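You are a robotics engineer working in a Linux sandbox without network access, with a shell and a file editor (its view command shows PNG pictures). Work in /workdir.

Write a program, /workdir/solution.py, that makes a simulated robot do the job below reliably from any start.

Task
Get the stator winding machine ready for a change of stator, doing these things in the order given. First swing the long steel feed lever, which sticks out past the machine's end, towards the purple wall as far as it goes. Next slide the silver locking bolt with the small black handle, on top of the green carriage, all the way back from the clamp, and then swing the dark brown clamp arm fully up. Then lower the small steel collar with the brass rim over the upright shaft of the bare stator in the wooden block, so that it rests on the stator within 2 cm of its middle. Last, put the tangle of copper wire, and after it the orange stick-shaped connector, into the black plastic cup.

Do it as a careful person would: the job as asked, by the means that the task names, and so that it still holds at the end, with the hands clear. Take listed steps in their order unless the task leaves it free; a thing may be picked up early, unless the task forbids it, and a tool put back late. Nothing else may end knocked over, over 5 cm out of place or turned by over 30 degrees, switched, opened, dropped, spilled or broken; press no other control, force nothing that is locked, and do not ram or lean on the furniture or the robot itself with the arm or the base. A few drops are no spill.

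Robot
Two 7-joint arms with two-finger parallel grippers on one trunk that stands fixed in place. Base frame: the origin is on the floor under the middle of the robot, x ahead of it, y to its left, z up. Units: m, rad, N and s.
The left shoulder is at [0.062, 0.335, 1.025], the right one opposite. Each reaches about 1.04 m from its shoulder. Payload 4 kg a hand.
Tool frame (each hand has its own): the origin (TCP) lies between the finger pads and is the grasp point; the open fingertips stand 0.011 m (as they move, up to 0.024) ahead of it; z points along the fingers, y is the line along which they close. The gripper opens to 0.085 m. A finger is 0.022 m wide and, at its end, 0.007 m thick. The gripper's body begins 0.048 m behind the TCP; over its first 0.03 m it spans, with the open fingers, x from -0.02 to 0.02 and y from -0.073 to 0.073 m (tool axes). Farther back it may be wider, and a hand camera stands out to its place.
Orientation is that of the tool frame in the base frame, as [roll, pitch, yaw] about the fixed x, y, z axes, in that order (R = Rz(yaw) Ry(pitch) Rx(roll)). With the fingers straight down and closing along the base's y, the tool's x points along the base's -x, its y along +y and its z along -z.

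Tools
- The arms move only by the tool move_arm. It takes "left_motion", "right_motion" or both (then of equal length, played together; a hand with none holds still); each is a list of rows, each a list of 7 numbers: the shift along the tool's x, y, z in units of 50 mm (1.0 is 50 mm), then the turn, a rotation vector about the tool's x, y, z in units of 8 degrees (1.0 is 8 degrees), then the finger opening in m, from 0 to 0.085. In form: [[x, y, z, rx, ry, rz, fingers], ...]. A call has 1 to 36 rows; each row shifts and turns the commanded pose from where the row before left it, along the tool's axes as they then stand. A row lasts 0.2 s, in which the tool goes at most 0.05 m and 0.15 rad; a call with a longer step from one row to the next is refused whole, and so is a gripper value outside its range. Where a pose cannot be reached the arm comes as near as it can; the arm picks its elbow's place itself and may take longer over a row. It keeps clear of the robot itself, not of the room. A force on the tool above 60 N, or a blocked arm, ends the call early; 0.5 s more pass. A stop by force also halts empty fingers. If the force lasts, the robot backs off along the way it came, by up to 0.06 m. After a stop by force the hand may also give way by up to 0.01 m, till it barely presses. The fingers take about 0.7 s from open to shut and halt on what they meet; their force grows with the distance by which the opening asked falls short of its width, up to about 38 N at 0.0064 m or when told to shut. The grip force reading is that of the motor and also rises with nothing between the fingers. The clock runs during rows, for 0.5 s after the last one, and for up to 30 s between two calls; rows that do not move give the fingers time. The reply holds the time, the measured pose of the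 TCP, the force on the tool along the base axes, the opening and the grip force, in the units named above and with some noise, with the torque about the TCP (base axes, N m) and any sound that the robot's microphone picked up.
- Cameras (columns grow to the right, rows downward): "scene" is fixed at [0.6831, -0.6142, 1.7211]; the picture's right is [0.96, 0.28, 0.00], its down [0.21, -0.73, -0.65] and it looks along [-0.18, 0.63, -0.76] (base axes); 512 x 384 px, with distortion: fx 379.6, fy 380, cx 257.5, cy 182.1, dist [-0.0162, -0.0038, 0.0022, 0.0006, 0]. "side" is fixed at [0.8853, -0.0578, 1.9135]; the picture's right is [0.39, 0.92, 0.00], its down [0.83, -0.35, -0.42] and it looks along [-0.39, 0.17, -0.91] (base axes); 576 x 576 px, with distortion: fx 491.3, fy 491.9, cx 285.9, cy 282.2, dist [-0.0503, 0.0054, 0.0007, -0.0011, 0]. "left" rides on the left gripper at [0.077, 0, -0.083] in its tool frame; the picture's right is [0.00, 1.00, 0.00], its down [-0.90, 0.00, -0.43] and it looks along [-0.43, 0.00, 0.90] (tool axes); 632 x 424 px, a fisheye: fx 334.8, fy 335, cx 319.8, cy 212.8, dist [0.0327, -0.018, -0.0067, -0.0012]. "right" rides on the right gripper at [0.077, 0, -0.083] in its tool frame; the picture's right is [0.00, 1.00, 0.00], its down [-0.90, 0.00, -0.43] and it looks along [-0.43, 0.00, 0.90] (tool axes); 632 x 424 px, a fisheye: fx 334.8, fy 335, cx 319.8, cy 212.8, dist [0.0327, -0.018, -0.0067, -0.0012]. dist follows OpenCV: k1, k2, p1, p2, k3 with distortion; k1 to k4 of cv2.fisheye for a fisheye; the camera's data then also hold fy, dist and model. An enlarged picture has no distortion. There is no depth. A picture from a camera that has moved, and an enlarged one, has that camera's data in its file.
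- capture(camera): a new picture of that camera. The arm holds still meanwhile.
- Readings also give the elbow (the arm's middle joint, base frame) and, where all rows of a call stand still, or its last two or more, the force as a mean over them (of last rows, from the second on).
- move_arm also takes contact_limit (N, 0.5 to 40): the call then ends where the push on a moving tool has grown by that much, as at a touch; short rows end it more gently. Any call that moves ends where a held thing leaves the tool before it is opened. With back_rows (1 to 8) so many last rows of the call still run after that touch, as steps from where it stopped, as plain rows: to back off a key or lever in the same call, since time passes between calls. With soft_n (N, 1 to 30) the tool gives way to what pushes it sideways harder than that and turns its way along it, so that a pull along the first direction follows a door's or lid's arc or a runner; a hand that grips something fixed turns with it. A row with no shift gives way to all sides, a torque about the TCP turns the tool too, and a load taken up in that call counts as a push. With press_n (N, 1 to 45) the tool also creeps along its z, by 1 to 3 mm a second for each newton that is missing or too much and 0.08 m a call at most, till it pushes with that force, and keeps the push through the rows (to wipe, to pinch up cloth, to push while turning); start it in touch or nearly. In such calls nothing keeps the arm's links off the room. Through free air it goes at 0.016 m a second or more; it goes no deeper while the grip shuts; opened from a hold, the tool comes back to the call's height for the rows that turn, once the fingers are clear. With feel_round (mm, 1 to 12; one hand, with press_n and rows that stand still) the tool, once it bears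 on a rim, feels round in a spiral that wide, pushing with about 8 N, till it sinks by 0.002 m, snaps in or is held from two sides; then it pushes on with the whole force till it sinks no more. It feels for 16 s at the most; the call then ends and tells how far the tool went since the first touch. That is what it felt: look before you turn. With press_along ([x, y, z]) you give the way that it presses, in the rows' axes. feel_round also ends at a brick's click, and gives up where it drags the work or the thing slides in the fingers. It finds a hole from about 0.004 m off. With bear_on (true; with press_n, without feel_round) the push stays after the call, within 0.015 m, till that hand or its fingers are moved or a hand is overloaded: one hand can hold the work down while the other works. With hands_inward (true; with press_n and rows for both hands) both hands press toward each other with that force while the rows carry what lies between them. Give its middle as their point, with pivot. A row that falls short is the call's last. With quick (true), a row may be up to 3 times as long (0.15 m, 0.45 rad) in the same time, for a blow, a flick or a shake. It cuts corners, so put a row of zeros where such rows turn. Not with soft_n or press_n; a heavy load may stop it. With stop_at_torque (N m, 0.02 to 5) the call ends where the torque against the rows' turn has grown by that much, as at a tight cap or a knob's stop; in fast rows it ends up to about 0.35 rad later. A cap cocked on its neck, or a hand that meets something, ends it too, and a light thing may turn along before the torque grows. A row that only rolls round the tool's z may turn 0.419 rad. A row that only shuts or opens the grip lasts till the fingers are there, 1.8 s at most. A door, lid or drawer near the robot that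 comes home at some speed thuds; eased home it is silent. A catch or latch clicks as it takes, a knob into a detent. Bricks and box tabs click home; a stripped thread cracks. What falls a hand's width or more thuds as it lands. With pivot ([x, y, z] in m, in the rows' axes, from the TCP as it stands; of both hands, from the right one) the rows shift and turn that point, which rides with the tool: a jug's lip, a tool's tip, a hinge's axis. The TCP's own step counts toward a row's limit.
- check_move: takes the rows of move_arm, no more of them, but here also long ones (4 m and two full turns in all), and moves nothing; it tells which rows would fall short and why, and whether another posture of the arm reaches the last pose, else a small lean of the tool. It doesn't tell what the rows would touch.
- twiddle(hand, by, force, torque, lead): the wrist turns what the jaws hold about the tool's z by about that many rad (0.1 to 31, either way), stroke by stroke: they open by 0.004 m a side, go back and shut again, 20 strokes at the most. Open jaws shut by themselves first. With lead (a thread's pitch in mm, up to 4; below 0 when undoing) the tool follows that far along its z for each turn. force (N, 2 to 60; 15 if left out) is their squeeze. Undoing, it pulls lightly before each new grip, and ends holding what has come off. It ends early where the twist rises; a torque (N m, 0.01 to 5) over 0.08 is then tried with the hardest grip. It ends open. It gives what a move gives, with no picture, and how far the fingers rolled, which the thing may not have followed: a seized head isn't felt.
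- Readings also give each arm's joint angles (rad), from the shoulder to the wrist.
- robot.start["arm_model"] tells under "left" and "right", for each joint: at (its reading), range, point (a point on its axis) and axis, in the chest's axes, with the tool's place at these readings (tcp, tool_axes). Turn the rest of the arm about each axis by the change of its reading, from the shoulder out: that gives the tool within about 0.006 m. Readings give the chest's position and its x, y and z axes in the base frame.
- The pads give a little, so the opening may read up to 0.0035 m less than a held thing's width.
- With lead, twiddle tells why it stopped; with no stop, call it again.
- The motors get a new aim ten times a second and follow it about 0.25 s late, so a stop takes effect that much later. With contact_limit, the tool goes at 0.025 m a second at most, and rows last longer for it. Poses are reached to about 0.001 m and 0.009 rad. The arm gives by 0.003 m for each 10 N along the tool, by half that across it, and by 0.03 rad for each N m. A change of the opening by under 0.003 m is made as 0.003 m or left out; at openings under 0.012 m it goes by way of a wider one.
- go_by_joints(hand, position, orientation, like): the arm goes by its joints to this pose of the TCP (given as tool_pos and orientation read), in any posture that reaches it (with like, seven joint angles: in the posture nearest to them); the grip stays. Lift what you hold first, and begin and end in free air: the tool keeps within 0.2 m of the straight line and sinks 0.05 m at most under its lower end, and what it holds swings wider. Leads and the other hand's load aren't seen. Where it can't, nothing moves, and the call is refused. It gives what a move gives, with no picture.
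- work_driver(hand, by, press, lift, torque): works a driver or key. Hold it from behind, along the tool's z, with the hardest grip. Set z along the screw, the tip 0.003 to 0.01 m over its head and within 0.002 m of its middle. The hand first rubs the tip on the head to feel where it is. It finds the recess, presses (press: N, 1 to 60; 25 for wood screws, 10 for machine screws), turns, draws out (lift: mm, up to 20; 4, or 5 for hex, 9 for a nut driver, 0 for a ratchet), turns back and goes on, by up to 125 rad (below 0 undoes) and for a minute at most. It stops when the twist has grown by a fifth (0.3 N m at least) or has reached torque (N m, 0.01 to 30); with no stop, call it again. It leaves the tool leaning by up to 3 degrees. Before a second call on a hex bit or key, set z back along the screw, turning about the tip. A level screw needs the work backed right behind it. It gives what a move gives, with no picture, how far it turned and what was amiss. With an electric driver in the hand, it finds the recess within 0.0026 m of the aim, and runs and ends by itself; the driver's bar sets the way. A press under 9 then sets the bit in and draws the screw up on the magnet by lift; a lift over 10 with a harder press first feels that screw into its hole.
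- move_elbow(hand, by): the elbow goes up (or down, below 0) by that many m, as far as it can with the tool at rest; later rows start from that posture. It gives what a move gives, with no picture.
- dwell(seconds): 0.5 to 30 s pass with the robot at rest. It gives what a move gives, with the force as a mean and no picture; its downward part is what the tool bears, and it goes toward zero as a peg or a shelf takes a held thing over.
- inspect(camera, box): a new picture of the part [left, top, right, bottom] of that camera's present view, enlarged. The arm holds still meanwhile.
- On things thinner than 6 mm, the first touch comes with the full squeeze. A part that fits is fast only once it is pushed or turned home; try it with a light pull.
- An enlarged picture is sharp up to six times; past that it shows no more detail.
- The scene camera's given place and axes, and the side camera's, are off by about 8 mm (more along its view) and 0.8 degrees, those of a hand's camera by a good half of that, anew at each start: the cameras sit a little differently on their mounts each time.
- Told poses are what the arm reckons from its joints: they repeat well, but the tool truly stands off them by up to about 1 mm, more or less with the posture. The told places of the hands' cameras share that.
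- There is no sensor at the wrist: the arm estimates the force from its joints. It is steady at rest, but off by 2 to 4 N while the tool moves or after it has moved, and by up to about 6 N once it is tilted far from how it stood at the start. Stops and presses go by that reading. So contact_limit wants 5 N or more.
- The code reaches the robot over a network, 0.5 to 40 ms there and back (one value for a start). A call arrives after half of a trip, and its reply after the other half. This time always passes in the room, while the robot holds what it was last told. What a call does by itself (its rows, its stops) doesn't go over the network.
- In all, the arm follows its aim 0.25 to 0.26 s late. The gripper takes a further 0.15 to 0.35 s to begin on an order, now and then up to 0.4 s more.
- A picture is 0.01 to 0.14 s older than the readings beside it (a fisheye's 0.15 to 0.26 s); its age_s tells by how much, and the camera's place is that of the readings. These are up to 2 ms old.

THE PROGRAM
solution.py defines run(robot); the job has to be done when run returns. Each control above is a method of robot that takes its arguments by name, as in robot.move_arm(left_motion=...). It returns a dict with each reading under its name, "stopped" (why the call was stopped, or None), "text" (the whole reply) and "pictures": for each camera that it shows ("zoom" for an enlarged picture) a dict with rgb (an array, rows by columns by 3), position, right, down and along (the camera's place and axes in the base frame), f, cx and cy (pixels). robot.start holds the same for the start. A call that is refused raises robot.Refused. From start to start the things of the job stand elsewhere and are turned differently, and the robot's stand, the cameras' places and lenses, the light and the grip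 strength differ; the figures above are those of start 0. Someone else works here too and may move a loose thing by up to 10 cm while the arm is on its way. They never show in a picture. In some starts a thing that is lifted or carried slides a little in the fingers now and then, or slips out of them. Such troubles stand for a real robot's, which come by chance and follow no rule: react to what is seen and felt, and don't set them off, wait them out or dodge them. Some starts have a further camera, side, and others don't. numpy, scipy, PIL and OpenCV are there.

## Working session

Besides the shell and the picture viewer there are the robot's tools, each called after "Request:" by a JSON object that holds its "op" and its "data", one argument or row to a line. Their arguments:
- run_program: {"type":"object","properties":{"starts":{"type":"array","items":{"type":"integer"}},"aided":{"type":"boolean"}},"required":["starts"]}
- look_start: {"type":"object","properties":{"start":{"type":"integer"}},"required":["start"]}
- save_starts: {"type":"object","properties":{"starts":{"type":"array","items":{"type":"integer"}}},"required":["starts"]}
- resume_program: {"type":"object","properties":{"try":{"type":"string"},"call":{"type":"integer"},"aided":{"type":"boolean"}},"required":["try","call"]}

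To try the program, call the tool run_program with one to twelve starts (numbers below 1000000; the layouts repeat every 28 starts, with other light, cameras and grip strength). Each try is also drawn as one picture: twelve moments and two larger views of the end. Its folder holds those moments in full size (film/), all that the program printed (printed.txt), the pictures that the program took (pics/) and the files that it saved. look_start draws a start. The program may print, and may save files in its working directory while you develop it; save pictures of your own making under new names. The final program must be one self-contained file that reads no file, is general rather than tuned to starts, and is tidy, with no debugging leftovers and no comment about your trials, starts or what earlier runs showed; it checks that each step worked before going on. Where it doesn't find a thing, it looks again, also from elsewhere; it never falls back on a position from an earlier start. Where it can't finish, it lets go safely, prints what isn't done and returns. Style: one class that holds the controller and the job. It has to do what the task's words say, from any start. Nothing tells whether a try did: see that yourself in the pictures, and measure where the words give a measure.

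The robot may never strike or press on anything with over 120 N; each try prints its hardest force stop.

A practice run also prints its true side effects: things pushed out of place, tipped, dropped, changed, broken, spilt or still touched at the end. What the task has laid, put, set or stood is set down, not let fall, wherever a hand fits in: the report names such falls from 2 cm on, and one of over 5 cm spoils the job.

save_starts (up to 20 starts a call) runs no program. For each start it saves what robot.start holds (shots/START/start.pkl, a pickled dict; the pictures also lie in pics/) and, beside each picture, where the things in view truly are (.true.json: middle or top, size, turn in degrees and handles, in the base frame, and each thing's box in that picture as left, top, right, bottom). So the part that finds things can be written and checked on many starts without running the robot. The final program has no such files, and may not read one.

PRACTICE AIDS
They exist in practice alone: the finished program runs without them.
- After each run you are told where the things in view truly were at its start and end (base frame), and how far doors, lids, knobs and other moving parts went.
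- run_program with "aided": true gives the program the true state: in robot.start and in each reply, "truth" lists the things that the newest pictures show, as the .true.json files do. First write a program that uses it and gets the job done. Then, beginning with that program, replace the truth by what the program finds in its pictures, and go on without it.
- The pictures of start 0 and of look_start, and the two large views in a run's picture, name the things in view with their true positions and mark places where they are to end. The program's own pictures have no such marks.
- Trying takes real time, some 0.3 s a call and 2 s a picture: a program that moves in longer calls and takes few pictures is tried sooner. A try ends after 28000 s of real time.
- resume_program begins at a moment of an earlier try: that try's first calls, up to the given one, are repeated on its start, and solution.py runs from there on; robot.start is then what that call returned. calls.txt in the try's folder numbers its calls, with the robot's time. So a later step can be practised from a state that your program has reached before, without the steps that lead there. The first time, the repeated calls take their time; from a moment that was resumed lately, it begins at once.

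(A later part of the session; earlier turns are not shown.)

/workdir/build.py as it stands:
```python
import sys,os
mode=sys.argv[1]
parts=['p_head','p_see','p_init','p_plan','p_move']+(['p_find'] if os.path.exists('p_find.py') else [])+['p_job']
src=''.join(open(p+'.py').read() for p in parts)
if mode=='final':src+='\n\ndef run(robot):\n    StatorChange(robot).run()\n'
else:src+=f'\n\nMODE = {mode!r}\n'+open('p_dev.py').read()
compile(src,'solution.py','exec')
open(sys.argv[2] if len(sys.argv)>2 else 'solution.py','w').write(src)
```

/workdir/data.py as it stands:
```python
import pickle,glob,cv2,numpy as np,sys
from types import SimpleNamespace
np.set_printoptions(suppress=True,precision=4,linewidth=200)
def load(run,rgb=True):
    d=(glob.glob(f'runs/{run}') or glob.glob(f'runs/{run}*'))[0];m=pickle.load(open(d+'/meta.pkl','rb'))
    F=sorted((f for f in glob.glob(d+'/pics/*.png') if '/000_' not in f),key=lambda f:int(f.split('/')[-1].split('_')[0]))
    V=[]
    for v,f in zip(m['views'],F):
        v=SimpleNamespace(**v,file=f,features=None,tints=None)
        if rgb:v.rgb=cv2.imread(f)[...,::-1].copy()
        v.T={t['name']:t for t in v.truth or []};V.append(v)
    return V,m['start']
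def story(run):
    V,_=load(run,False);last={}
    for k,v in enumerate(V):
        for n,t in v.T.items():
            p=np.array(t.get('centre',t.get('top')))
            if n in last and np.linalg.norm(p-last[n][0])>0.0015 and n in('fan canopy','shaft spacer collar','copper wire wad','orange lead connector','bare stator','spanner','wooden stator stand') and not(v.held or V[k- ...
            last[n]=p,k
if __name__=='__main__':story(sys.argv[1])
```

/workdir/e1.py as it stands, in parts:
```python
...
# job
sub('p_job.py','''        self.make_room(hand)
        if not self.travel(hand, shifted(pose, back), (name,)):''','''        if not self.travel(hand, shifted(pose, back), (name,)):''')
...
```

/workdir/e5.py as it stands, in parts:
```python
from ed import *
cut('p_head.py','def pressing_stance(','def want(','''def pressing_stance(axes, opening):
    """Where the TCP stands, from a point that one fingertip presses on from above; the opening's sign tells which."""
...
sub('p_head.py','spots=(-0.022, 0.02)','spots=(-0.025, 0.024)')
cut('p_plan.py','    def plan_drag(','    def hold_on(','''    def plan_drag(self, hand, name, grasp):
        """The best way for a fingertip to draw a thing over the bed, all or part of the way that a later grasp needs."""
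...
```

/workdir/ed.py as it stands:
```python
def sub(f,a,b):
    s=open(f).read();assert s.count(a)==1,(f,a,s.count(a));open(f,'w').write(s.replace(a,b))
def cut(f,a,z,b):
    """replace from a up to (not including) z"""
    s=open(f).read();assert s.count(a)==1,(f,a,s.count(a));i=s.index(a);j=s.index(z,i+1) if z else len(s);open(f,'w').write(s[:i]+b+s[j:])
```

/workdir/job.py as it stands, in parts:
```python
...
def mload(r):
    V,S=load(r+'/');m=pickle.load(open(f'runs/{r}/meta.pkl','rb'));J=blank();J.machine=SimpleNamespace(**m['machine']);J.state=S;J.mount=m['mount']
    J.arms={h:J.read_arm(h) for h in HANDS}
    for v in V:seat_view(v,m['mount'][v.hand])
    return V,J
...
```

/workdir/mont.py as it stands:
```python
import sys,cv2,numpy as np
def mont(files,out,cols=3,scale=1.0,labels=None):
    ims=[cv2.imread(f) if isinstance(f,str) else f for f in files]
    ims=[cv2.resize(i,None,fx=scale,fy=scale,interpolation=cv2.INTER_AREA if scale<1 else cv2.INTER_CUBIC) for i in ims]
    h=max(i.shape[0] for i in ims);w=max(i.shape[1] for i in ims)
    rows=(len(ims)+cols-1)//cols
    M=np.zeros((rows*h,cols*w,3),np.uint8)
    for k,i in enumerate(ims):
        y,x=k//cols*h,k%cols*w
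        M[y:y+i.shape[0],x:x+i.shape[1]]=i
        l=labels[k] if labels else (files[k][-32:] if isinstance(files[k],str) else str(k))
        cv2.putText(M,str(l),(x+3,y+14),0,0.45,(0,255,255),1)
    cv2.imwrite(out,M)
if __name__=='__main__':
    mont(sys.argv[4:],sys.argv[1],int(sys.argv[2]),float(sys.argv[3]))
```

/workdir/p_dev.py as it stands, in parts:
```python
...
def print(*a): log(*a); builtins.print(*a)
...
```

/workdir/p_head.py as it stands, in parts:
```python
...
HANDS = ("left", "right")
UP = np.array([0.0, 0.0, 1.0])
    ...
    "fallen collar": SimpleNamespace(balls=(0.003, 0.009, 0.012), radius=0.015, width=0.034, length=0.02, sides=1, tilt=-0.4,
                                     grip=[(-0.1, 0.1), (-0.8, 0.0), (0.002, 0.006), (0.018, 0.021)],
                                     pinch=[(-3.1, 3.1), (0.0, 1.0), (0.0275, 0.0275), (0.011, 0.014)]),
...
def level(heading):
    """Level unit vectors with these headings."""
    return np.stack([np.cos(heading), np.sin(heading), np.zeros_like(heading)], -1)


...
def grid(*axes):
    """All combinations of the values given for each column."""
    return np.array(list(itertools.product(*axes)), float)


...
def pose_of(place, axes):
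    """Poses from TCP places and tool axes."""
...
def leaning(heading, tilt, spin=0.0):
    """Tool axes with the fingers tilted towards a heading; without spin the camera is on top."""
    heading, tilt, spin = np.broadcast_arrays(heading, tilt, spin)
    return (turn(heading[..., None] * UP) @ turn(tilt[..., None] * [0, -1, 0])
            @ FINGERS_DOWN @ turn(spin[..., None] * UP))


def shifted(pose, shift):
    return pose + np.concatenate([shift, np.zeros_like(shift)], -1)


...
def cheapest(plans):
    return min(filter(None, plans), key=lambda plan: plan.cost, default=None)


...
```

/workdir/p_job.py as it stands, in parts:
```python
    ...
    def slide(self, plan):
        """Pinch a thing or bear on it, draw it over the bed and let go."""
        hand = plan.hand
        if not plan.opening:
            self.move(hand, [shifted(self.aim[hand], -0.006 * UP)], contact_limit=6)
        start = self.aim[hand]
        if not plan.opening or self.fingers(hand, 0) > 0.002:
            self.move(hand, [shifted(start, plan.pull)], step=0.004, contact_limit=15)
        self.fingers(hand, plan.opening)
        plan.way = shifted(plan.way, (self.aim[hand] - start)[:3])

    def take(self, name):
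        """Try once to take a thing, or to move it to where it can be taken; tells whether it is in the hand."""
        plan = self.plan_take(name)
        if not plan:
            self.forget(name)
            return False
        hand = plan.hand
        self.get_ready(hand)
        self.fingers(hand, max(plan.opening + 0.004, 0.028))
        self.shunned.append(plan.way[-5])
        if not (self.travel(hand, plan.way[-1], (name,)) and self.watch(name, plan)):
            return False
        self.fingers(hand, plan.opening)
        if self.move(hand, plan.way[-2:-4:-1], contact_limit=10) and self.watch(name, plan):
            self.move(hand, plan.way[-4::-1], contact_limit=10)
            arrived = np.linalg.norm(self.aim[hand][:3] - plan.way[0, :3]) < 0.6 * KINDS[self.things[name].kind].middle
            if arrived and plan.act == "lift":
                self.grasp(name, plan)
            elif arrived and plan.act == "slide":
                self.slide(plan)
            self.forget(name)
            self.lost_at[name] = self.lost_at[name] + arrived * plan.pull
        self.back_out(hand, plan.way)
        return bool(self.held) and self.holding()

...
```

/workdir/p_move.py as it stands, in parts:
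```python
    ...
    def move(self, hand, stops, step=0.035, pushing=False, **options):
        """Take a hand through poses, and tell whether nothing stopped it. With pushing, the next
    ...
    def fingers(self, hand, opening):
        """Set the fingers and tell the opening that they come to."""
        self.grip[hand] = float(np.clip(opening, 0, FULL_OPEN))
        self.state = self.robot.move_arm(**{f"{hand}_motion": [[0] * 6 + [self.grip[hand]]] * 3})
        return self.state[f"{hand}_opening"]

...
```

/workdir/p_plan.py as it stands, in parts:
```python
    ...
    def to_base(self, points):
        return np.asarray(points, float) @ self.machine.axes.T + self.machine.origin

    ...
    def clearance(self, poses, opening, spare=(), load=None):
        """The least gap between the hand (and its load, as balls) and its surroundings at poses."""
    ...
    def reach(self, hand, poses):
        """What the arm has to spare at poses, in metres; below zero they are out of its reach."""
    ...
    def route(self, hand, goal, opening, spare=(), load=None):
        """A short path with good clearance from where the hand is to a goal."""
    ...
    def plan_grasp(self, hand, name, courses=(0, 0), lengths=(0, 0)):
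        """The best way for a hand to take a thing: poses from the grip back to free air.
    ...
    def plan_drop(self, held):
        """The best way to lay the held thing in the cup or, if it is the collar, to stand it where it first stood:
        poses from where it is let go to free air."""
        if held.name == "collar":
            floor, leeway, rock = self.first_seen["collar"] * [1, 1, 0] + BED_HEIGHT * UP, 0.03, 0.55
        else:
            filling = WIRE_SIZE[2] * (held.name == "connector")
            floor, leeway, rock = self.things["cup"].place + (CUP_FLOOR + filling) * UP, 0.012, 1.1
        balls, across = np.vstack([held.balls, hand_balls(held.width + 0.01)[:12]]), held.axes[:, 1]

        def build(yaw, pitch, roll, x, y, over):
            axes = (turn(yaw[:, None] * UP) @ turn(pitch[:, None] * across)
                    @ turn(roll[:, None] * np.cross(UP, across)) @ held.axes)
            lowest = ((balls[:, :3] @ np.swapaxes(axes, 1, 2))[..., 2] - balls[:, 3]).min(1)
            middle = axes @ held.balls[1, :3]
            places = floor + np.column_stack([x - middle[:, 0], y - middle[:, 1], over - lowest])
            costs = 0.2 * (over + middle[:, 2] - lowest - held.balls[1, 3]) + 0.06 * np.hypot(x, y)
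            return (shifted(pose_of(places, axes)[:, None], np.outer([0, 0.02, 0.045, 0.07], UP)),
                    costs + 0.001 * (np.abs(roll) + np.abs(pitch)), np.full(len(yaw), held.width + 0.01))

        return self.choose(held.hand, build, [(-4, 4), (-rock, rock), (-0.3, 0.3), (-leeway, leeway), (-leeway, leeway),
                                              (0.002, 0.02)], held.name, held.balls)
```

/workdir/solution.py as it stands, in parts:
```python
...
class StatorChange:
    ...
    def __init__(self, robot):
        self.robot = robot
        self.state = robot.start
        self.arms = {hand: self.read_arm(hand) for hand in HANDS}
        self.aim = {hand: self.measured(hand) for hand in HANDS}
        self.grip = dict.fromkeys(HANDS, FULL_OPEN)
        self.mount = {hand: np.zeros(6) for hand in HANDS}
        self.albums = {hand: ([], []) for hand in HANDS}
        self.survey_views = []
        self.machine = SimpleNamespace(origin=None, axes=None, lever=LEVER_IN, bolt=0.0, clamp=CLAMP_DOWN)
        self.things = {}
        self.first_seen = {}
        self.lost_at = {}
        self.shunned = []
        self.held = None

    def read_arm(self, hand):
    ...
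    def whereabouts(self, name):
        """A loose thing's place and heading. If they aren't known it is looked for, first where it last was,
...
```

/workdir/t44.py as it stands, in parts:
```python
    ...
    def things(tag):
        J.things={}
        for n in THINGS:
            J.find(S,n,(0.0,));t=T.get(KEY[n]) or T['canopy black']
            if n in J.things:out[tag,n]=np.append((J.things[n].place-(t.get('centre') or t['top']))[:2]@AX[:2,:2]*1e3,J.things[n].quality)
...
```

```bash
cd /workdir && python3 - <<'E'
from ed import *
cut('p_job.py','''        hand = plan.hand
        if not plan.opening:
            self.move(hand, [shifted(self.aim[hand], -0.006''','''    def take(self''','''        hand = plan.hand
        if not plan.opening:
            self.move(hand, [shifted(self.aim[hand], -0.006 * UP)], contact_limit=6)
            self.move(hand, [shifted(self.aim[hand], -0.0015 * UP)], pushing=True)
        start = self.aim[hand]
        if not plan.opening or self.fingers(hand, 0) > 0.002:
            self.move(hand, [shifted(start, plan.pull)], step=0.004, contact_limit=15)
        self.fingers(hand, plan.opening)
        plan.way = shifted(plan.way, (self.aim[hand] - start)[:3])

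''')
E
cat > t52.py <<'E'
from job import *
V,J=mload('037_start70');J.things={n:SimpleNamespace(kind=n,place=np.array(p),heading=np.radians(h)) for n,p,h in(('stator',[0.501,0.063,0.85],45),('cup',[0.59,0.187,0.85],0))}
J.first_seen['collar']=np.array([0.653,0.159,0.865]);J.aim={'left':np.array([0.6344,0.1634,0.9751,0.439,-0.183,-0.395])}
u,v,h=grid(np.arange(0.15,0.24,0.01),np.arange(0.14,0.24,0.01),np.arange(-2.4,2.4,0.1)).T
P=pose_of(J.to_base(np.column_stack([u,v,0*u+0.035])),leaning(h,-0.55));g=np.minimum(J.clearance(P,0.05),J.reach('left',P))
for k in np.argsort(-g)[:3]:
    J.things.pop('collar',None);r=J.route('left',P[k],0.025)
    J.things['collar']=SimpleNamespace(kind='fallen collar',place=P[k,:3]*[1,1,0]+0.867*UP-0.025*level(h[k]),heading=h[k]);G=cheapest(J.plan_grasp(a,'collar') for a in HANDS)
    print(P[k].round(4).tolist(),u[k],v[k],g[k],r is not None,G and (G.hand,G.cost,G.gap))
E
OMP_NUM_THREADS=1 timeout 300 python3 t52.py
```

```text
[0.6261, 0.1798, 0.885, -0.0935, -0.542, 1.4] 0.17 0.20000000000000007 0.01581366288661957 True ('left', np.float64(0.0006789495135161464), np.float64(0.007))
[0.6261, 0.1798, 0.885, -0.0389, -0.5486, 1.5] 0.17 0.20000000000000007 0.015567202436923982 True ('left', np.float64(0.0007434182251029543), np.float64(0.007))
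[0.6188, 0.2151, 0.885, 0.3665, -0.4101, 2.3] 0.19000000000000003 0.2300000000000001 0.012609643146395684 True ('left', np.float64(0.001807438347158403), np.float64(0.007))
```

```bash
cd /workdir && sed -i "s/J.reach('left',P))$/J.reach('left',P));g[np.linalg.norm((P[:,:3]-0.02*level(h)-J.things['cup'].place)[:,:2],axis=1)<0.075]=-1/" t52.py && OMP_NUM_THREADS=1 timeout 300 python3 t52.py
```

```text
[0.6546, 0.1233, 0.885, 0.2777, -0.4748, 2.1] 0.15 0.14 0.009603392541408538 True ('left', np.float64(0.0013367882001943095), np.float64(0.007))
[0.6616, 0.1304, 0.885, 0.2777, -0.4748, 2.1] 0.16 0.14 0.00959340876340866 True ('left', np.float64(0.0012477976198933035), np.float64(0.007))
[0.6616, 0.1304, 0.885, 0.3237, -0.4447, 2.2] 0.16 0.14 0.009574040979146957 True ('left', np.float64(0.002206905883192682), np.float64(0.007))
```

```bash
cd /workdir && python3 res.py 037_start70 "job.first_seen['collar'] = job.lost_at['collar'] = np.array([0.653, 0.159, 0.865]); job.grip['left'] = 0; p = np.array([0.6616, 0.1304, 0.885, 0.2777, -0.4748, 2.1]); job.held = SimpleNamespace(name='collar', hand='left', width=0.025, balls=np.array([[0, 0, 0.02, 0.017]])); log(job.travel('left', shifted(p, 0.03 * UP))); job.held = None; job.move('left', [shifted(p, -0.005 * UP)], contact_limit=8); job.fingers('left', 0.05); job.fit_collar()"; python3 - <<'E'
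s=open('/workdir/solution.py').read()
s=s.replace('''        self.shunned = []
        for _ in range(14):
            self.whereabouts("stator")''','''        self.shunned = []
        for _ in range(3):
            self.whereabouts("stator")''')
open('/workdir/solution.py','w').write(s)
E
```

```text
(no output)
```

Request:
{"op": "resume_program", "data": {
  "try": "037_start70",
  "call": 98,
  "aided": true
}}

```text
start 70: the program ran to its end; ended at 377 s after 87 calls; force stops 0; side effects: none; picture: runs/043_start70/film.png
truly, at the start (base frame, m): feed lever middle [0.529, -0.107, 0.932], turned to 56.0 degrees (shut 0.0, open 56.0); clamp locking bolt middle [0.805, 0.23, 1.04], slid to 0.055 (shut 0.0, open 0.055); shaft clamp middle [0.843, 0.279, 1.025], turned to -0.0 degrees (shut 0.0, open 115.0); shaft spacer collar middle [0.653, 0.159, 0.865], turned -45.0 degrees; bare stator middle [0.501, 0.063, 0.981], turned -45.0 degrees; copper wire wad middle [0.643, 0.275, 0.855], turned -45.0 degrees; canopy black top [0.59, 0.187, 0.854], turned -45.0 degrees; orange lead connector middle [0.538, -0.096, 0.856], turned -45.0 degrees; wooden stator stand middle [0.501, 0.063, 0.9], turned 45.0 degrees; fan canopy middle [0.59, 0.187, 0.87], turned -45.0 degrees
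truly, at the end (base frame, m): feed lever middle [0.603, -0.193, 0.932], turned to -0.0 degrees (shut 0.0, open 56.0); clamp locking bolt middle [0.717, 0.142, 1.04], slid to 0.0 (shut 0.0, open 0.055); shaft clamp middle [0.757, 0.193, 1.045], turned to 115.0 degrees (shut 0.0, open 115.0); shaft spacer collar middle [0.502, 0.063, 0.993], turned 103.0 degrees; bare stator middle [0.501, 0.063, 0.981], turned -45.0 degrees; copper wire wad middle [0.643, 0.275, 0.855], turned -45.0 degrees; canopy black top [0.59, 0.187, 0.854], turned -45.0 degrees; orange lead connector middle [0.538, -0.096, 0.856], turned -45.0 degrees
truly, parts that move: feed lever turns from 0 (shut) to 56 (open) degrees: 56 at the start, -0 to 56 on the way, -0 at the end; clamp locking bolt slides from 0 (shut) to 55 (open) mm: 55 at the start, 0 to 55 on the way, 0 at the end; shaft clamp turns from 0 (shut) to 115 (open) degrees: -0 at the start, -0 to 115 on the way, 115 at the end; stator slide slides from 0 (shut) to 70 (open) mm: -0 at the start, -0 to -0 on the way, -0 at the end; winding flyer turns from 0 (shut) to 360 (open) degrees: 0 at the start, 0 to 0 on the way, 0 at the end
origin [ 0.6485 -0.0817  0.85  ]
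```

```bash
cd /workdir; cut -c1-200 runs/043_start70/log.txt | grep -v 'fit_thing\|watch\|snap' | head -90
```

```text
  [1] t242 l n33 [0.6624, 0.1302, 0.9144] F[-0.8, 1.7, 0.2] o0.0232 g38.6 q[0.2, 0.7, 0.2, 1.5, -0.8, 0.8, -1.7]   
True
  [2] t244 l n1 [0.6605, 0.1297, 0.8913] F[0.1, 2.3, 0.3] o0.0232 g38.5 q[0.2, 0.7, 0.1, 1.5, -0.8, 0.7, -1.6] stopped in row 1 (left hand): the force on the tool changed by as much as w  
  [3] t245 l n3 [0.6615, 0.1308, 0.8915] F[-0.5, 1.3, 1.0] o0.0505 g0.1 q[0.2, 0.7, 0.1, 1.5, -0.8, 0.7, -1.6]   
  [4] t250 l n20 [0.5576, 0.1186, 1.0607] F[-1.3, 1.3, 0.4] o0.0505 g0.1 q[0.9, 0.4, 0.3, 1.5, 0.4, 1.1, -2.1]   
  [7] t256 l n22 [0.5894, 0.2642, 0.9592] F[0.0, 1.5, 1.1] o0.0505 g0.0 q[-0.8, 0.7, -0.8, 1.8, -0.6, 0.6, 0.9]   
  [10] t259 l n8 [0.5951, 0.2199, 0.9948] F[0.3, 2.9, -0.2] o0.0505 g0.1 q[-0.4, 0.4, -0.6, 1.7, -0.2, 0.7, 0.8]   
  [13] t263 l n12 [0.5646, 0.3014, 1.0128] F[0.7, 1.1, -1.0] o0.0505 g0.1 q[-1.2, 0.8, -1.2, 1.8, -0.1, 0.7, 2.2]   
* find collar True <c[0.68   0.1012 0.865 ] h0 q1.87> TRUE [0.681, 0.1, 0.865] yaw97.0 tilt0 err[-1.   1.2  0. ] 
  [16] t266 l n4 [0.635, 0.2147, 0.9612] F[-1.1, 2.1, -0.1] o0.0505 g0.1 q[-0.8, 0.9, -1.1, 1.6, -0.0, 0.6, 2.1]   
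  [19] t271 l n16 [0.654, 0.2223, 0.9629] F[0.2, 1.9, -0.5] o0.0505 g0.1 q[-0.6, 0.9, -0.6, 1.3, -0.4, 1.1, 0.9]   
  [22] t274 l n7 [0.6121, 0.1505, 0.9975] F[-1.4, 1.6, 0.9] o0.0505 g0.0 q[-0.0, 0.4, -0.3, 1.7, -0.1, 0.6, 0.4]   
* find collar True <c[0.68   0.1008 0.865 ] h0 q1.92> TRUE [0.681, 0.1, 0.865] yaw97.0 tilt0 err[-1.   0.8  0. ] 
* plan_take collar <left [0.676, 0.112, 0.882, 0.261, -0.787, -1.251] o0.036 gap2.3 c9.2 lift [0. 0. 0.]>   
  [25] t280 l n3 [0.6122, 0.1507, 0.9973] F[-1.1, 1.8, 0.9] o0.0403 g0.1 q[-0.0, 0.4, -0.3, 1.7, -0.1, 0.6, 0.4]   
  [26] t282 l n9 [0.6669, 0.1381, 0.9625] F[-1.2, 1.6, -0.4] o0.0403 g0.1 q[-0.5, 0.9, -0.9, 1.4, -0.2, 0.7, 1.4]   
* confirm collar True  TRUE [0.681, 0.1, 0.865] yaw97.0 tilt0 err[-0.8  0.   0. ] 
  [29] t285 l n3 [0.667, 0.1385, 0.9621] F[-1.4, 2.3, 1.1] o0.0365 g0.1 q[-0.5, 0.9, -0.9, 1.4, -0.2, 0.7, 1.4]   
  [30] t288 l n2 [0.6709, 0.1256, 0.9071] F[0.3, 2.3, 2.1] o0.0365 g0.1 q[-0.5, 1.0, -0.8, 1.5, -0.2, 0.6, 1.4]   
* confirm collar False  TRUE [0.65, 0.135, 0.865] yaw94.0 tilt0 
  [33] t290 l n5 [0.6685, 0.1375, 0.9627] F[0.6, 0.9, -1.6] o0.0365 g0.0 q[-0.5, 0.9, -0.9, 1.4, -0.2, 0.7, 1.4]   
* take collar False   
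  [34] t292 l n8 [0.6339, 0.2154, 0.9588] F[0.5, 0.6, 0.7] o0.0365 g0.1 q[-0.8, 1.0, -1.2, 1.6, 0.1, 0.6, 2.1]   
  [37] t298 l n20 [0.6071, 0.2859, 0.9638] F[-0.8, 0.3, -0.2] o0.0365 g0.0 q[-1.0, 1.0, -0.9, 1.7, -0.6, 0.7, 1.1]   
  [40] t301 l n9 [0.5982, 0.1594, 1.0635] F[0.1, 1.4, 0.7] o0.0365 g0.0 q[-0.2, 0.3, -0.5, 1.6, -0.0, 0.8, 0.4]   
  [43] t306 l n16 [0.5896, -0.0412, 1.0118] F[-1.7, 0.4, -0.9] o0.0365 g0.0 q[1.0, 1.1, 0.1, 0.5, 0.8, 1.8, -0.9]   
* find collar True <c[0.6499 0.1352 0.865 ] h0 q1.87> TRUE [0.65, 0.135, 0.865] yaw94.0 tilt0 err[-0.1  0.2  0. ] 
  [46] t311 l n12 [0.632, 0.1079, 1.0179] F[-1.2, -0.9, -0.7] o0.0365 g0.1 q[0.4, 0.8, -0.0, 0.8, 0.2, 1.5, -1.4]   
  [49] t316 l n20 [0.6022, 0.1898, 0.9496] F[1.6, 0.9, 0.4] o0.0365 g0.1 q[-0.5, 0.6, -0.8, 1.7, 0.2, 0.6, 0.6]   
  [52] t321 l n15 [0.6395, 0.2164, 0.9985] F[-1.3, 1.0, -0.9] o0.0365 g0.1 q[-0.6, 0.9, -1.2, 1.2, 0.5, 1.2, 1.8]   
* find collar True <c[0.6501 0.135  0.865 ] h0 q2.09> TRUE [0.65, 0.135, 0.865] yaw94.0 tilt0 err[ 0.1 -0.   0. ] 
* plan_take collar <left [0.648, 0.139, 0.889, 0.141, -0.318, -1.153] o0.036 gap7.0 c3.6 lift [0. 0. 0.]>   
  [55] t327 l n3 [0.6395, 0.2161, 0.9984] F[-1.2, 1.1, -0.9] o0.0403 g0.1 q[-0.6, 0.9, -1.2, 1.2, 0.4, 1.2, 1.8]   
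  [56] t330 l n12 [0.6445, 0.1467, 0.9741] F[0.6, 3.0, 0.3] o0.0403 g0.3 q[-0.2, 0.8, -0.8, 1.2, 0.3, 1.1, 0.7]   
* confirm collar True  TRUE [0.65, 0.135, 0.865] yaw94.0 tilt0 err[-0.5  0.2  0. ] 
  [59] t332 l n3 [0.6445, 0.1472, 0.9737] F[0.6, 2.8, 0.4] o0.0365 g0.1 q[-0.2, 0.8, -0.8, 1.2, 0.3, 1.1, 0.7]   
  [60] t335 l n2 [0.6467, 0.1427, 0.9173] F[0.2, 2.1, 1.8] o0.0365 g0.0 q[-0.2, 0.8, -0.8, 1.3, 0.4, 0.9, 0.7]   
* confirm collar True  TRUE [0.65, 0.135, 0.865] yaw94.0 tilt0 err[-0.7 -0.   0. ] 
  [63] t338 l n2 [0.6476, 0.139, 0.8895] F[0.9, 1.7, 2.8] o0.0365 g0.1 q[-0.2, 0.9, -0.8, 1.3, 0.4, 0.9, 0.7]   
  [64] t339 l n3 [0.6474, 0.1389, 0.8894] F[0.1, 2.0, 1.6] o0.0232 g39.0 q[-0.2, 0.9, -0.8, 1.3, 0.4, 0.9, 0.7]   
* grasp collar None   
  [65] t341 l n7 [0.6432, 0.1476, 0.9729] F[0.0, 2.5, -0.7] o0.0232 g38.7 q[-0.3, 0.8, -0.8, 1.2, 0.3, 1.1, 0.7]   
* holding  True   
* take collar True   
  [67] t346 l n14 [0.4579, 0.0777, 1.1139] F[1.2, 2.5, -0.8] o0.0232 g38.9 q[-0.3, 0.3, -1.0, 1.5, 0.1, 1.1, 0.3]   
  [70] t348 l n6 [0.5043, 0.1088, 1.1122] F[-0.1, 1.4, 0.1] o0.0232 g38.8 q[-0.3, 0.4, -0.9, 1.4, 0.2, 1.2, 0.4]   
* fit_rings  [0.5005 0.0629 1.0541] 0.6607   
* fit_rings  [0.4599 0.0729 1.0891] 0.4351   
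* fit_rings  [0.5061 0.1037 1.0881] 0.4487   
* sight_shaft  [ 0.4986  0.0679  1.0934  0.1978 -0.2839 -0.9667]   
* holding  True   
  [74] t352 l n2 [0.4989, 0.0681, 1.1138] F[0.4, 3.8, -0.5] o0.0232 g39.4 q[-0.2, 0.4, -0.9, 1.4, 0.2, 1.2, 0.3]   
  [75] t354 l n2 [0.4984, 0.0678, 1.1001] F[-0.7, 2.0, -0.2] o0.0232 g38.7 q[-0.2, 0.4, -0.9, 1.4, 0.2, 1.1, 0.3]   
  [76] t356 l n8 [0.499, 0.0671, 1.0769] F[0.2, 1.2, 1.1] o0.0232 g38.8 q[-0.2, 0.4, -0.9, 1.5, 0.2, 1.1, 0.3]   
* holding  True   
* thread_collar  True   
  [78] t360 l n2 [0.4988, 0.0667, 1.0174] F[0.4, 2.3, 2.8] o0.0232 g38.7 q[-0.2, 0.4, -0.9, 1.6, 0.3, 0.9, 0.2] stopped in row 2 (left hand): the force on the tool changed by as much as w  
  [79] t362 l n3 [0.4988, 0.0667, 1.0173] F[0.5, 2.0, 2.2] o0.0456 g0.0 q[-0.2, 0.4, -0.9, 1.6, 0.3, 0.9, 0.2]   
  [80] t363 l n3 [0.4992, 0.0669, 1.1126] F[-0.5, 1.9, -1.5] o0.0456 g0.0 q[-0.2, 0.4, -0.9, 1.4, 0.2, 1.2, 0.3]   
* seat_collar  True   
  [81] t365 l n7 [0.4674, 0.1369, 1.0795] F[0.5, 1.2, 1.1] o0.0456 g0.1 q[-0.8, 0.3, -1.1, 1.8, -0.4, 0.9, 0.5]   
  [84] t372 l n24 [0.4272, 0.0294, 1.0781] F[-0.2, 1.6, 1.3] o0.0456 g0.1 q[0.7, 0.3, -0.5, 1.7, 0.9, 1.2, -2.6]   
* fit_rings  [0.501  0.0634 0.994 ] 0.3624   
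* collar_is_on  True   
  [87] t377 l n18 [0.4852, 0.4894, 1.2047] F[0.9, -0.6, -0.1] o0.0456 g0.0 q[-0.5, 0.3, -0.2, 1.1, 0.1, 1.7, -0.0]   
cpu 11.952072138999998
```

```bash
cd /workdir && sed -i "s/leaning(h,-0.55)/leaning(h,-1.0)/; s/0\*u+0.035/0*u+0.034/; s/0.025\*level/0.03*level/" t52.py && OMP_NUM_THREADS=1 timeout 300 python3 t52.py; python3 - <<'E'
from ed import *
sub('p_plan.py','0.03, 0.55','0.03, 0.7')
sub('p_head.py','grip=[(-0.1, 0.1), (-0.8, 0.0)','grip=[(-0.1, 0.1), (-0.8, 0.15)')
E
```

```text
[0.6683, 0.2224, 0.884, 0.2272, -0.9738, 1.8] 0.23000000000000007 0.20000000000000007 0.0007144852839410304 True ('left', np.float64(0.01683347929555916), np.float64(-0.0002866281762719152))
[0.6683, 0.2224, 0.884, 0.1288, -0.9917, 1.7] 0.23000000000000007 0.20000000000000007 -0.00053611096739769 True ('left', np.float64(0.016804439173069334), np.float64(-0.0003113641038537023))
[0.6683, 0.2224, 0.884, 0.3233, -0.9463, 1.9] 0.23000000000000007 0.20000000000000007 -0.0011212972626090051 True ('left', np.float64(0.017052593360363306), np.float64(-0.0002089037194848058))
```

```bash
cd /workdir && sed -i "s/0\*u+0.034/0*u+0.056/; s/np.argsort(-g)\[:3\]/np.argsort(-g)[:24:4]/" t52.py && OMP_NUM_THREADS=1 timeout 300 python3 t52.py
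```

```text
[0.6896, 0.2013, 0.906, 0.5885, -0.8085, 2.2] 0.23000000000000007 0.17000000000000004 0.014981940704584123 True ('left', np.float64(0.018503645585906642), np.float64(-0.0003386620998382566))
[0.6825, 0.2083, 0.906, 0.5885, -0.8085, 2.2] 0.23000000000000007 0.18000000000000005 0.013155977457761765 True ('left', np.float64(0.01699729620964699), np.float64(-0.0001974596276879308))
[0.6825, 0.2083, 0.906, 0.6663, -0.7457, 2.3] 0.23000000000000007 0.18000000000000005 0.012407579675316811 True ('left', np.float64(0.01629044731530716), np.float64(0.0005110253766179088))
[0.6826, 0.1942, 0.906, 0.5048, -0.8632, 2.1] 0.22000000000000006 0.17000000000000004 0.011922392278909684 True ('left', np.float64(0.020198337929023306), np.float64(-0.0004946176528930661))
[0.6826, 0.18, 0.906, 0.6663, -0.7457, 2.3] 0.21000000000000005 0.16000000000000003 0.011457341939210892 True None
[0.6826, 0.18, 0.906, 0.5885, -0.8085, 2.2] 0.21000000000000005 0.16000000000000003 0.011314603716135026 True None
```

```bash
cd /workdir && sed -i "s/0\*u+0.056/0*u+0.043/; s/leaning(h,-1.0)/leaning(h,-0.85)/; s/np.argsort(-g)\[:24:4\]/np.where(g>0.003)[0][::max(1,(g>0.003).sum()\/\/10)]/" t52.py && OMP_NUM_THREADS=1 timeout 300 python3 t52.py
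```

```text
[0.6687, 0.1376, 0.893, 0.2748, -0.8044, 1.9] 0.17 0.14 0.0040198725014925 True ('left', np.float64(0.004398834309462154), np.float64(0.005555682182312012))
[0.6826, 0.1942, 0.893, 0.4291, -0.7337, 2.1] 0.22000000000000006 0.17000000000000004 0.00403899534791708 True ('left', np.float64(0.020198337929023306), np.float64(-0.0004946176528930661))
[0.6826, 0.1942, 0.893, 0.5663, -0.6338, 2.3] 0.22000000000000006 0.17000000000000004 0.0030093884393572806 True ('left', np.float64(0.016071766018902988), np.float64(0.0007185305833816531))
[0.6755, 0.2012, 0.893, 0.1931, -0.8278, 1.8] 0.22000000000000006 0.18000000000000005 0.0034956150278449057 True ('left', np.float64(0.012258450428218028), np.float64(0.0007310326576232913))
[0.6896, 0.2013, 0.893, 0.4291, -0.7337, 2.1] 0.23000000000000007 0.17000000000000004 0.005640803220868111 True None
[0.6896, 0.2013, 0.893, 0.5663, -0.6338, 2.3] 0.23000000000000007 0.17000000000000004 0.00864726047217846 True ('left', np.float64(0.015997485083570406), np.float64(0.0007290657043457034))
[0.6825, 0.2083, 0.893, 0.2748, -0.8044, 1.9] 0.23000000000000007 0.18000000000000005 0.008827997669577599 True ('left', np.float64(0.01721616762808486), np.float64(0.00016233822256326701))
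[0.6825, 0.2083, 0.893, 0.4291, -0.7337, 2.1] 0.23000000000000007 0.18000000000000005 0.007769857749342918 True ('left', np.float64(0.016953959225148862), np.float64(-0.00021444695144891713))
[0.6825, 0.2083, 0.893, 0.5663, -0.6338, 2.3] 0.23000000000000007 0.18000000000000005 0.0049013888761401175 True ('left', np.float64(0.01629044731530716), np.float64(0.0005110253766179088))
[0.6754, 0.2154, 0.893, 0.1095, -0.8429, 1.7] 0.23000000000000007 0.19000000000000006 0.009878829437494279 True ('left', np.float64(0.014605363675771497), np.float64(0.001141185722500086))
[0.6754, 0.2154, 0.893, 0.2748, -0.8044, 1.9] 0.23000000000000007 0.19000000000000006 0.007369614258408546 True ('left', np.float64(0.01668027993641922), np.float64(0.0003827045105397704))
[0.6754, 0.2154, 0.893, 0.4291, -0.7337, 2.1] 0.23000000000000007 0.19000000000000006 0.0060992977172136306 True ('left', np.float64(0.016957881188182877), np.float64(-0.0002984298959374425))
[0.6683, 0.2224, 0.893, 0.0248, -0.8496, 1.6] 0.23000000000000007 0.20000000000000007 0.0031510464280843737 True ('left', np.float64(0.016748123746519808), np.float64(-0.00023322241455316518))
[0.6683, 0.2224, 0.893, 0.1931, -0.8278, 1.8] 0.23000000000000007 0.20000000000000007 0.005887592527270317 True ('left', np.float64(0.016837312935845592), np.float64(-0.0002643360391259191))
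[0.6683, 0.2224, 0.893, 0.3537, -0.7729, 2.0] 0.23000000000000007 0.20000000000000007 0.003390454739332199 True ('left', np.float64(0.016906719793101103), np.float64(-0.00024079220443963979))
```

```bash
cd /workdir && python3 res.py 037_start70 "job.first_seen['collar'] = job.lost_at['collar'] = np.array([0.653, 0.159, 0.865]); job.grip['left'] = 0; p = np.array([0.6687, 0.1376, 0.893, 0.2748, -0.8044, 1.9]); job.held = SimpleNamespace(name='collar', hand='left', width=0.025, balls=np.array([[0, 0, 0.02, 0.017]])); log(job.travel('left', shifted(p, 0.02 * UP))); job.held = None; job.move('left', [shifted(p, -0.005 * UP)], contact_limit=8); job.fingers('left', 0.05); job.fit_collar()"; python3 - <<'E'
s=open('/workdir/solution.py').read()
s=s.replace('''        self.shunned = []
        for _ in range(14):
            self.whereabouts("stator")''','''        self.shunned = []
        for _ in range(4):
            self.whereabouts("stator")''')
open('/workdir/solution.py','w').write(s)
E
```

```text
(no output)
```

Request:
{"op": "resume_program", "data": {
  "try": "037_start70",
  "call": 98,
  "aided": true
}}

```text
start 70: the program ran to its end; ended at 401 s after 97 calls; force stops 0; side effects: none; picture: runs/044_start70/film.png
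truly, at the start (base frame, m): feed lever middle [0.529, -0.107, 0.932], turned to 56.0 degrees (shut 0.0, open 56.0); clamp locking bolt middle [0.805, 0.23, 1.04], slid to 0.055 (shut 0.0, open 0.055); shaft clamp middle [0.843, 0.279, 1.025], turned to -0.0 degrees (shut 0.0, open 115.0); shaft spacer collar middle [0.653, 0.159, 0.865], turned -45.0 degrees; bare stator middle [0.501, 0.063, 0.981], turned -45.0 degrees; copper wire wad middle [0.643, 0.275, 0.855], turned -45.0 degrees; canopy black top [0.59, 0.187, 0.854], turned -45.0 degrees; orange lead connector middle [0.538, -0.096, 0.856], turned -45.0 degrees; wooden stator stand middle [0.501, 0.063, 0.9], turned 45.0 degrees; fan canopy middle [0.59, 0.187, 0.87], turned -45.0 degrees
truly, at the end (base frame, m): feed lever middle [0.603, -0.193, 0.932], turned to -0.0 degrees (shut 0.0, open 56.0); clamp locking bolt middle [0.717, 0.142, 1.04], slid to 0.0 (shut 0.0, open 0.055); shaft clamp middle [0.757, 0.193, 1.045], turned to 115.0 degrees (shut 0.0, open 115.0); shaft spacer collar middle [0.501, 0.063, 0.993], turned -32.0 degrees; bare stator middle [0.501, 0.063, 0.981], turned -45.0 degrees; copper wire wad middle [0.643, 0.275, 0.855], turned -45.0 degrees; canopy black top [0.583, 0.187, 0.854], turned -48.0 degrees; orange lead connector middle [0.538, -0.096, 0.856], turned -45.0 degrees
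truly, parts that move: feed lever turns from 0 (shut) to 56 (open) degrees: 56 at the start, -0 to 56 on the way, -0 at the end; clamp locking bolt slides from 0 (shut) to 55 (open) mm: 55 at the start, 0 to 55 on the way, 0 at the end; shaft clamp turns from 0 (shut) to 115 (open) degrees: -0 at the start, -0 to 115 on the way, 115 at the end; stator slide slides from 0 (shut) to 70 (open) mm: -0 at the start, -0 to -0 on the way, -0 at the end; winding flyer turns from 0 (shut) to 360 (open) degrees: 0 at the start, 0 to 0 on the way, 0 at the end
origin [ 0.6485 -0.0817  0.85  ]
```

```bash
cd /workdir; cut -c1-200 runs/044_start70/log.txt | grep -v 'fit_thing\|watch\|snap\|fit_rings' | head -80
```

```text
  [1] t241 l n31 [0.6688, 0.1369, 0.9136] F[-0.8, 2.3, -0.1] o0.0232 g38.6 q[-0.1, 0.8, -0.1, 1.5, -1.0, 0.9, -1.1]   
True
  [2] t243 l n1 [0.6685, 0.1381, 0.8877] F[-0.6, 0.9, 1.0] o0.0232 g38.5 q[-0.1, 0.8, -0.1, 1.5, -1.1, 0.9, -1.1]   
  [3] t244 l n3 [0.6685, 0.138, 0.8878] F[-0.6, 0.9, 1.8] o0.0505 g0.0 q[-0.1, 0.8, -0.1, 1.5, -1.1, 0.9, -1.1]   
  [4] t249 l n19 [0.557, 0.1167, 1.0609] F[-1.3, 1.5, 0.0] o0.0505 g0.0 q[0.8, 0.4, 0.2, 1.5, 0.4, 1.1, -2.2]   
  [7] t254 l n19 [0.5903, 0.2645, 0.9588] F[-0.6, 2.0, 0.9] o0.0505 g0.0 q[-0.9, 0.8, -1.0, 1.8, -0.3, 0.6, 0.7]   
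  [10] t257 l n8 [0.5948, 0.2203, 0.9941] F[0.5, 1.9, 0.3] o0.0505 g0.1 q[-0.6, 0.5, -0.8, 1.7, 0.0, 0.7, 0.7]   
  [13] t261 l n12 [0.5655, 0.3017, 1.0135] F[-0.1, 0.4, 0.2] o0.0505 g0.1 q[-1.2, 1.0, -1.5, 1.8, 0.3, 0.7, 1.8]   
* find collar True <f[0.6754 0.1211 0.867 ] h108 q1.39> TRUE [0.671, 0.132, 0.864] yaw-5.0 tilt101 err[  4.4 -10.9   3. ] 
  [16] t266 l n3 [0.6271, 0.2348, 0.9646] F[-0.1, 1.6, -1.4] o0.0505 g0.1 q[-0.9, 1.0, -1.3, 1.6, 0.4, 0.6, 1.8]   
  [19] t270 l n12 [0.6269, 0.1748, 0.95] F[-0.2, 2.9, 0.9] o0.0505 g0.0 q[-0.4, 0.6, -0.7, 1.6, 0.1, 0.6, 0.7]   
  [22] t276 l n22 [0.6503, 0.098, 1.0197] F[0.4, 1.8, 0.2] o0.0505 g0.0 q[0.4, 0.8, -0.0, 0.8, 0.2, 1.5, -1.2]   
* find collar True <f[0.675  0.1213 0.867 ] h109 q1.44> TRUE [0.671, 0.132, 0.864] yaw-5.0 tilt101 err[  4.  -10.7   3. ] 
* plan_take collar <left [0.668, 0.141, 0.878, 0.118, -0.337, 1.907] o0.045 gap4.1 c5.9 lift [0. 0. 0.]>   
  [25] t283 l n3 [0.6503, 0.0982, 1.0201] F[0.3, 1.8, 0.2] o0.0505 g0.0 q[0.4, 0.8, -0.0, 0.8, 0.2, 1.5, -1.2]   
  [26] t288 l n18 [0.6616, 0.1614, 0.9607] F[-0.5, 1.3, 0.7] o0.0505 g0.0 q[0.1, 0.7, 0.0, 1.2, -0.4, 1.1, -1.9]   
* confirm collar True  TRUE [0.671, 0.132, 0.864] yaw-5.0 tilt101 err[  5.  -10.5   3. ] 
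  [29] t290 l n3 [0.6614, 0.1614, 0.9606] F[-0.3, 0.4, 0.3] o0.0456 g0.1 q[0.1, 0.7, 0.0, 1.2, -0.4, 1.1, -1.9]   
  [30] t293 l n2 [0.6682, 0.1435, 0.9071] F[-0.2, 2.0, 2.7] o0.0456 g0.0 q[0.2, 0.8, 0.0, 1.2, -0.4, 1.0, -1.9]   
  [33] t296 l n2 [0.6688, 0.1409, 0.8784] F[1.0, 2.1, 2.6] o0.0456 g0.0 q[0.2, 0.8, 0.0, 1.3, -0.4, 0.9, -1.8]   
  [34] t297 l n3 [0.6688, 0.1409, 0.8785] F[1.2, 1.9, 2.9] o0.0312 g38.6 q[0.2, 0.8, 0.0, 1.3, -0.4, 0.9, -1.8]   
* grasp collar None   
  [35] t299 l n6 [0.6625, 0.1613, 0.9596] F[0.9, 0.9, -1.4] o0.0312 g39.1 q[0.1, 0.7, 0.1, 1.2, -0.4, 1.1, -1.9]   
* holding  True   
* take collar True   
  [37] t307 l n32 [0.6554, 0.1688, 0.9688] F[-1.3, 2.1, -0.8] o0.0312 g38.6 q[-0.8, 1.1, -1.2, 1.8, -0.2, 0.3, 1.1]   
  [38] t312 l n4 [0.6569, 0.1702, 0.8865] F[-1.7, 1.3, -0.6] o0.0232 g39.0 q[-0.8, 1.2, -1.1, 1.8, -0.1, 0.2, 1.2] stopped in row 4 (left hand): the force on the tool changed by as much as w  
  [39] t314 l n3 [0.6555, 0.1698, 0.8868] F[-0.6, 0.9, 1.6] o0.0426 g0.1 q[-0.8, 1.2, -1.1, 1.8, -0.1, 0.2, 1.2]   
  [40] t315 l n4 [0.6544, 0.1703, 0.9701] F[-1.1, 1.9, -1.3] o0.0426 g0.0 q[-0.8, 1.1, -1.2, 1.8, -0.1, 0.3, 1.0]   
* put_back  None   
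  [41] t316 l n6 [0.5981, 0.2213, 0.9938] F[0.4, 1.6, -1.0] o0.0426 g0.0 q[-0.5, 0.5, -0.8, 1.7, 0.0, 0.7, 0.7]   
  [44] t320 l n9 [0.5846, 0.2832, 0.9247] F[0.0, 1.7, -0.5] o0.0426 g0.1 q[-1.1, 1.1, -1.1, 1.9, -0.4, 0.5, 1.0]   
  [47] t324 l n14 [0.6269, 0.1438, 1.0154] F[-0.1, 1.6, -0.2] o0.0426 g0.1 q[0.4, 0.6, -0.1, 1.1, 0.2, 1.3, -0.9]   
  [50] t329 l n17 [0.6337, 0.1386, 1.0845] F[0.5, 0.4, 0.6] o0.0426 g0.1 q[0.5, 0.7, 0.2, 0.7, 0.0, 1.7, -2.2]   
* find collar True <c[0.6556 0.1587 0.865 ] h0 q2.08> TRUE [0.656, 0.159, 0.865] yaw-69.0 tilt0 err[-0.4 -0.3  0. ] 
  [53] t335 l n16 [0.6261, 0.1319, 0.9676] F[0.7, 0.9, 1.1] o0.0426 g0.1 q[0.4, 0.7, 0.0, 1.1, 0.1, 1.3, -1.2]   
  [56] t340 l n17 [0.6054, 0.2104, 0.9493] F[-0.5, 0.7, -0.8] o0.0426 g0.0 q[-0.5, 0.6, -0.7, 1.7, 0.1, 0.6, 0.7]   
  [59] t343 l n9 [0.6171, 0.2982, 0.927] F[-1.5, 0.3, -1.1] o0.0426 g0.0 q[-1.0, 1.2, -1.0, 1.4, -0.2, 1.0, 0.9]   
* find collar True <c[0.6556 0.1585 0.865 ] h0 q2.12> TRUE [0.656, 0.159, 0.865] yaw-69.0 tilt0 err[-0.4 -0.5  0. ] 
* plan_take collar <left [0.649, 0.161, 0.892, 0.433, -0.209, -0.45] o0.036 gap7.0 c5.3 lift [0. 0. 0.]>   
  [62] t348 l n3 [0.617, 0.2983, 0.9266] F[-1.3, 1.1, -0.6] o0.0395 g0.0 q[-1.0, 1.2, -1.0, 1.4, -0.2, 1.0, 0.9]   
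  [63] t351 l n10 [0.638, 0.1651, 0.9761] F[-0.3, 1.2, 0.8] o0.0395 g0.0 q[-0.0, 0.5, -0.4, 1.6, 0.2, 0.6, 0.1]   
* confirm collar True  TRUE [0.656, 0.159, 0.865] yaw-69.0 tilt0 err[-1.2 -0.5  0. ] 
  [66] t353 l n3 [0.6381, 0.1659, 0.9754] F[-0.4, 1.5, 0.9] o0.0365 g0.1 q[-0.0, 0.5, -0.4, 1.6, 0.2, 0.6, 0.1]   
  [67] t356 l n2 [0.6447, 0.164, 0.9213] F[-0.7, 1.6, 1.0] o0.0365 g0.0 q[0.0, 0.6, -0.3, 1.7, 0.2, 0.5, 0.1]   
* confirm collar True  TRUE [0.656, 0.159, 0.865] yaw-69.0 tilt0 err[-1.  -0.7  0. ] 
  [70] t359 l n2 [0.649, 0.1613, 0.8915] F[-1.0, 1.9, 1.4] o0.0365 g0.1 q[0.0, 0.6, -0.3, 1.7, 0.2, 0.4, 0.0]   
  [71] t360 l n3 [0.6491, 0.1614, 0.8917] F[-0.8, 1.9, 1.8] o0.0247 g39.4 q[0.0, 0.6, -0.3, 1.7, 0.2, 0.4, 0.0]   
* grasp collar None   
  [72] t362 l n8 [0.6374, 0.1655, 0.9768] F[0.5, 1.5, -1.7] o0.0247 g38.5 q[-0.0, 0.5, -0.4, 1.6, 0.1, 0.6, 0.1]   
* holding  True   
* take collar True   
  [74] t368 l n20 [0.4636, 0.0274, 1.1143] F[-0.7, 2.6, -1.4] o0.0247 g38.8 q[0.6, 0.3, -0.5, 1.4, 0.6, 1.3, -1.3]   
  [77] t370 l n3 [0.4535, 0.0829, 1.1158] F[-0.7, -0.5, -1.6] o0.0247 g38.8 q[0.5, 0.2, -0.5, 1.6, 0.5, 1.2, -1.2]   
* sight_shaft  [0.494  0.0621 1.0957 0.4839 0.0892 0.1891]   
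* holding  True   
  [81] t374 l n2 [0.495, 0.0615, 1.1156] F[-1.3, 2.0, -1.7] o0.0247 g38.6 q[0.5, 0.3, -0.4, 1.4, 0.6, 1.2, -1.2]   
  [82] t376 l n2 [0.4936, 0.0624, 1.1018] F[0.3, 1.6, 0.1] o0.0247 g39.3 q[0.5, 0.3, -0.4, 1.5, 0.6, 1.2, -1.2]   
  [83] t377 l n8 [0.4933, 0.0625, 1.096] F[-0.8, 1.5, 2.0] o0.0247 g38.6 q[0.5, 0.3, -0.4, 1.5, 0.6, 1.2, -1.2] stopped in row 5 (left hand): the force on the tool changed by as much as w  
  [84] t378 l n1 [0.4936, 0.0624, 1.1008] F[-0.1, 1.5, -2.5] o0.0247 g38.6 q[0.5, 0.3, -0.4, 1.5, 0.6, 1.2, -1.2]   
  [85] t379 l n2 [0.4945, 0.0618, 1.1008] F[-1.0, 1.9, -1.4] o0.0247 g38.9 q[0.5, 0.3, -0.4, 1.5, 0.6, 1.2, -1.2]   
  [86] t381 l n8 [0.4944, 0.0618, 1.0803] F[-0.2, 1.1, 1.1] o0.0247 g38.8 q[0.5, 0.3, -0.4, 1.5, 0.6, 1.1, -1.3]   
* holding  True   
* thread_collar  True   
  [88] t386 l n2 [0.4942, 0.0622, 1.0197] F[-0.4, 1.7, 2.6] o0.0247 g38.9 q[0.5, 0.3, -0.4, 1.7, 0.7, 1.0, -1.4] stopped in row 2 (left hand): the force on the tool changed by as much as w  
  [89] t387 l n3 [0.4942, 0.0622, 1.0197] F[-0.1, 1.6, 2.1] o0.0452 g0.0 q[0.5, 0.3, -0.4, 1.7, 0.7, 1.0, -1.4]   
  [90] t388 l n3 [0.4952, 0.0619, 1.1153] F[-0.5, 1.5, -0.8] o0.0452 g0.0 q[0.5, 0.3, -0.4, 1.5, 0.6, 1.2, -1.2]   
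* seat_collar  True   
  [91] t391 l n10 [0.427, 0.0286, 1.0788] F[-1.0, 0.8, 0.3] o0.0452 g0.1 q[0.9, 0.3, -0.3, 1.7, 0.8, 1.2, -2.6]   
  [94] t397 l n24 [0.4679, 0.1375, 1.0782] F[-0.3, 2.0, 0.5] o0.0452 g0.2 q[-0.4, 0.2, -0.5, 1.8, -0.7, 1.1, 0.7]   
* collar_is_on  True   
  [97] t401 l n11 [0.486, 0.4889, 1.2047] F[0.2, 0.4, 0.5] o0.0452 g0.1 q[-0.5, 0.3, -0.1, 1.1, 0.0, 1.7, -0.0]   
cpu 13.65438676
```

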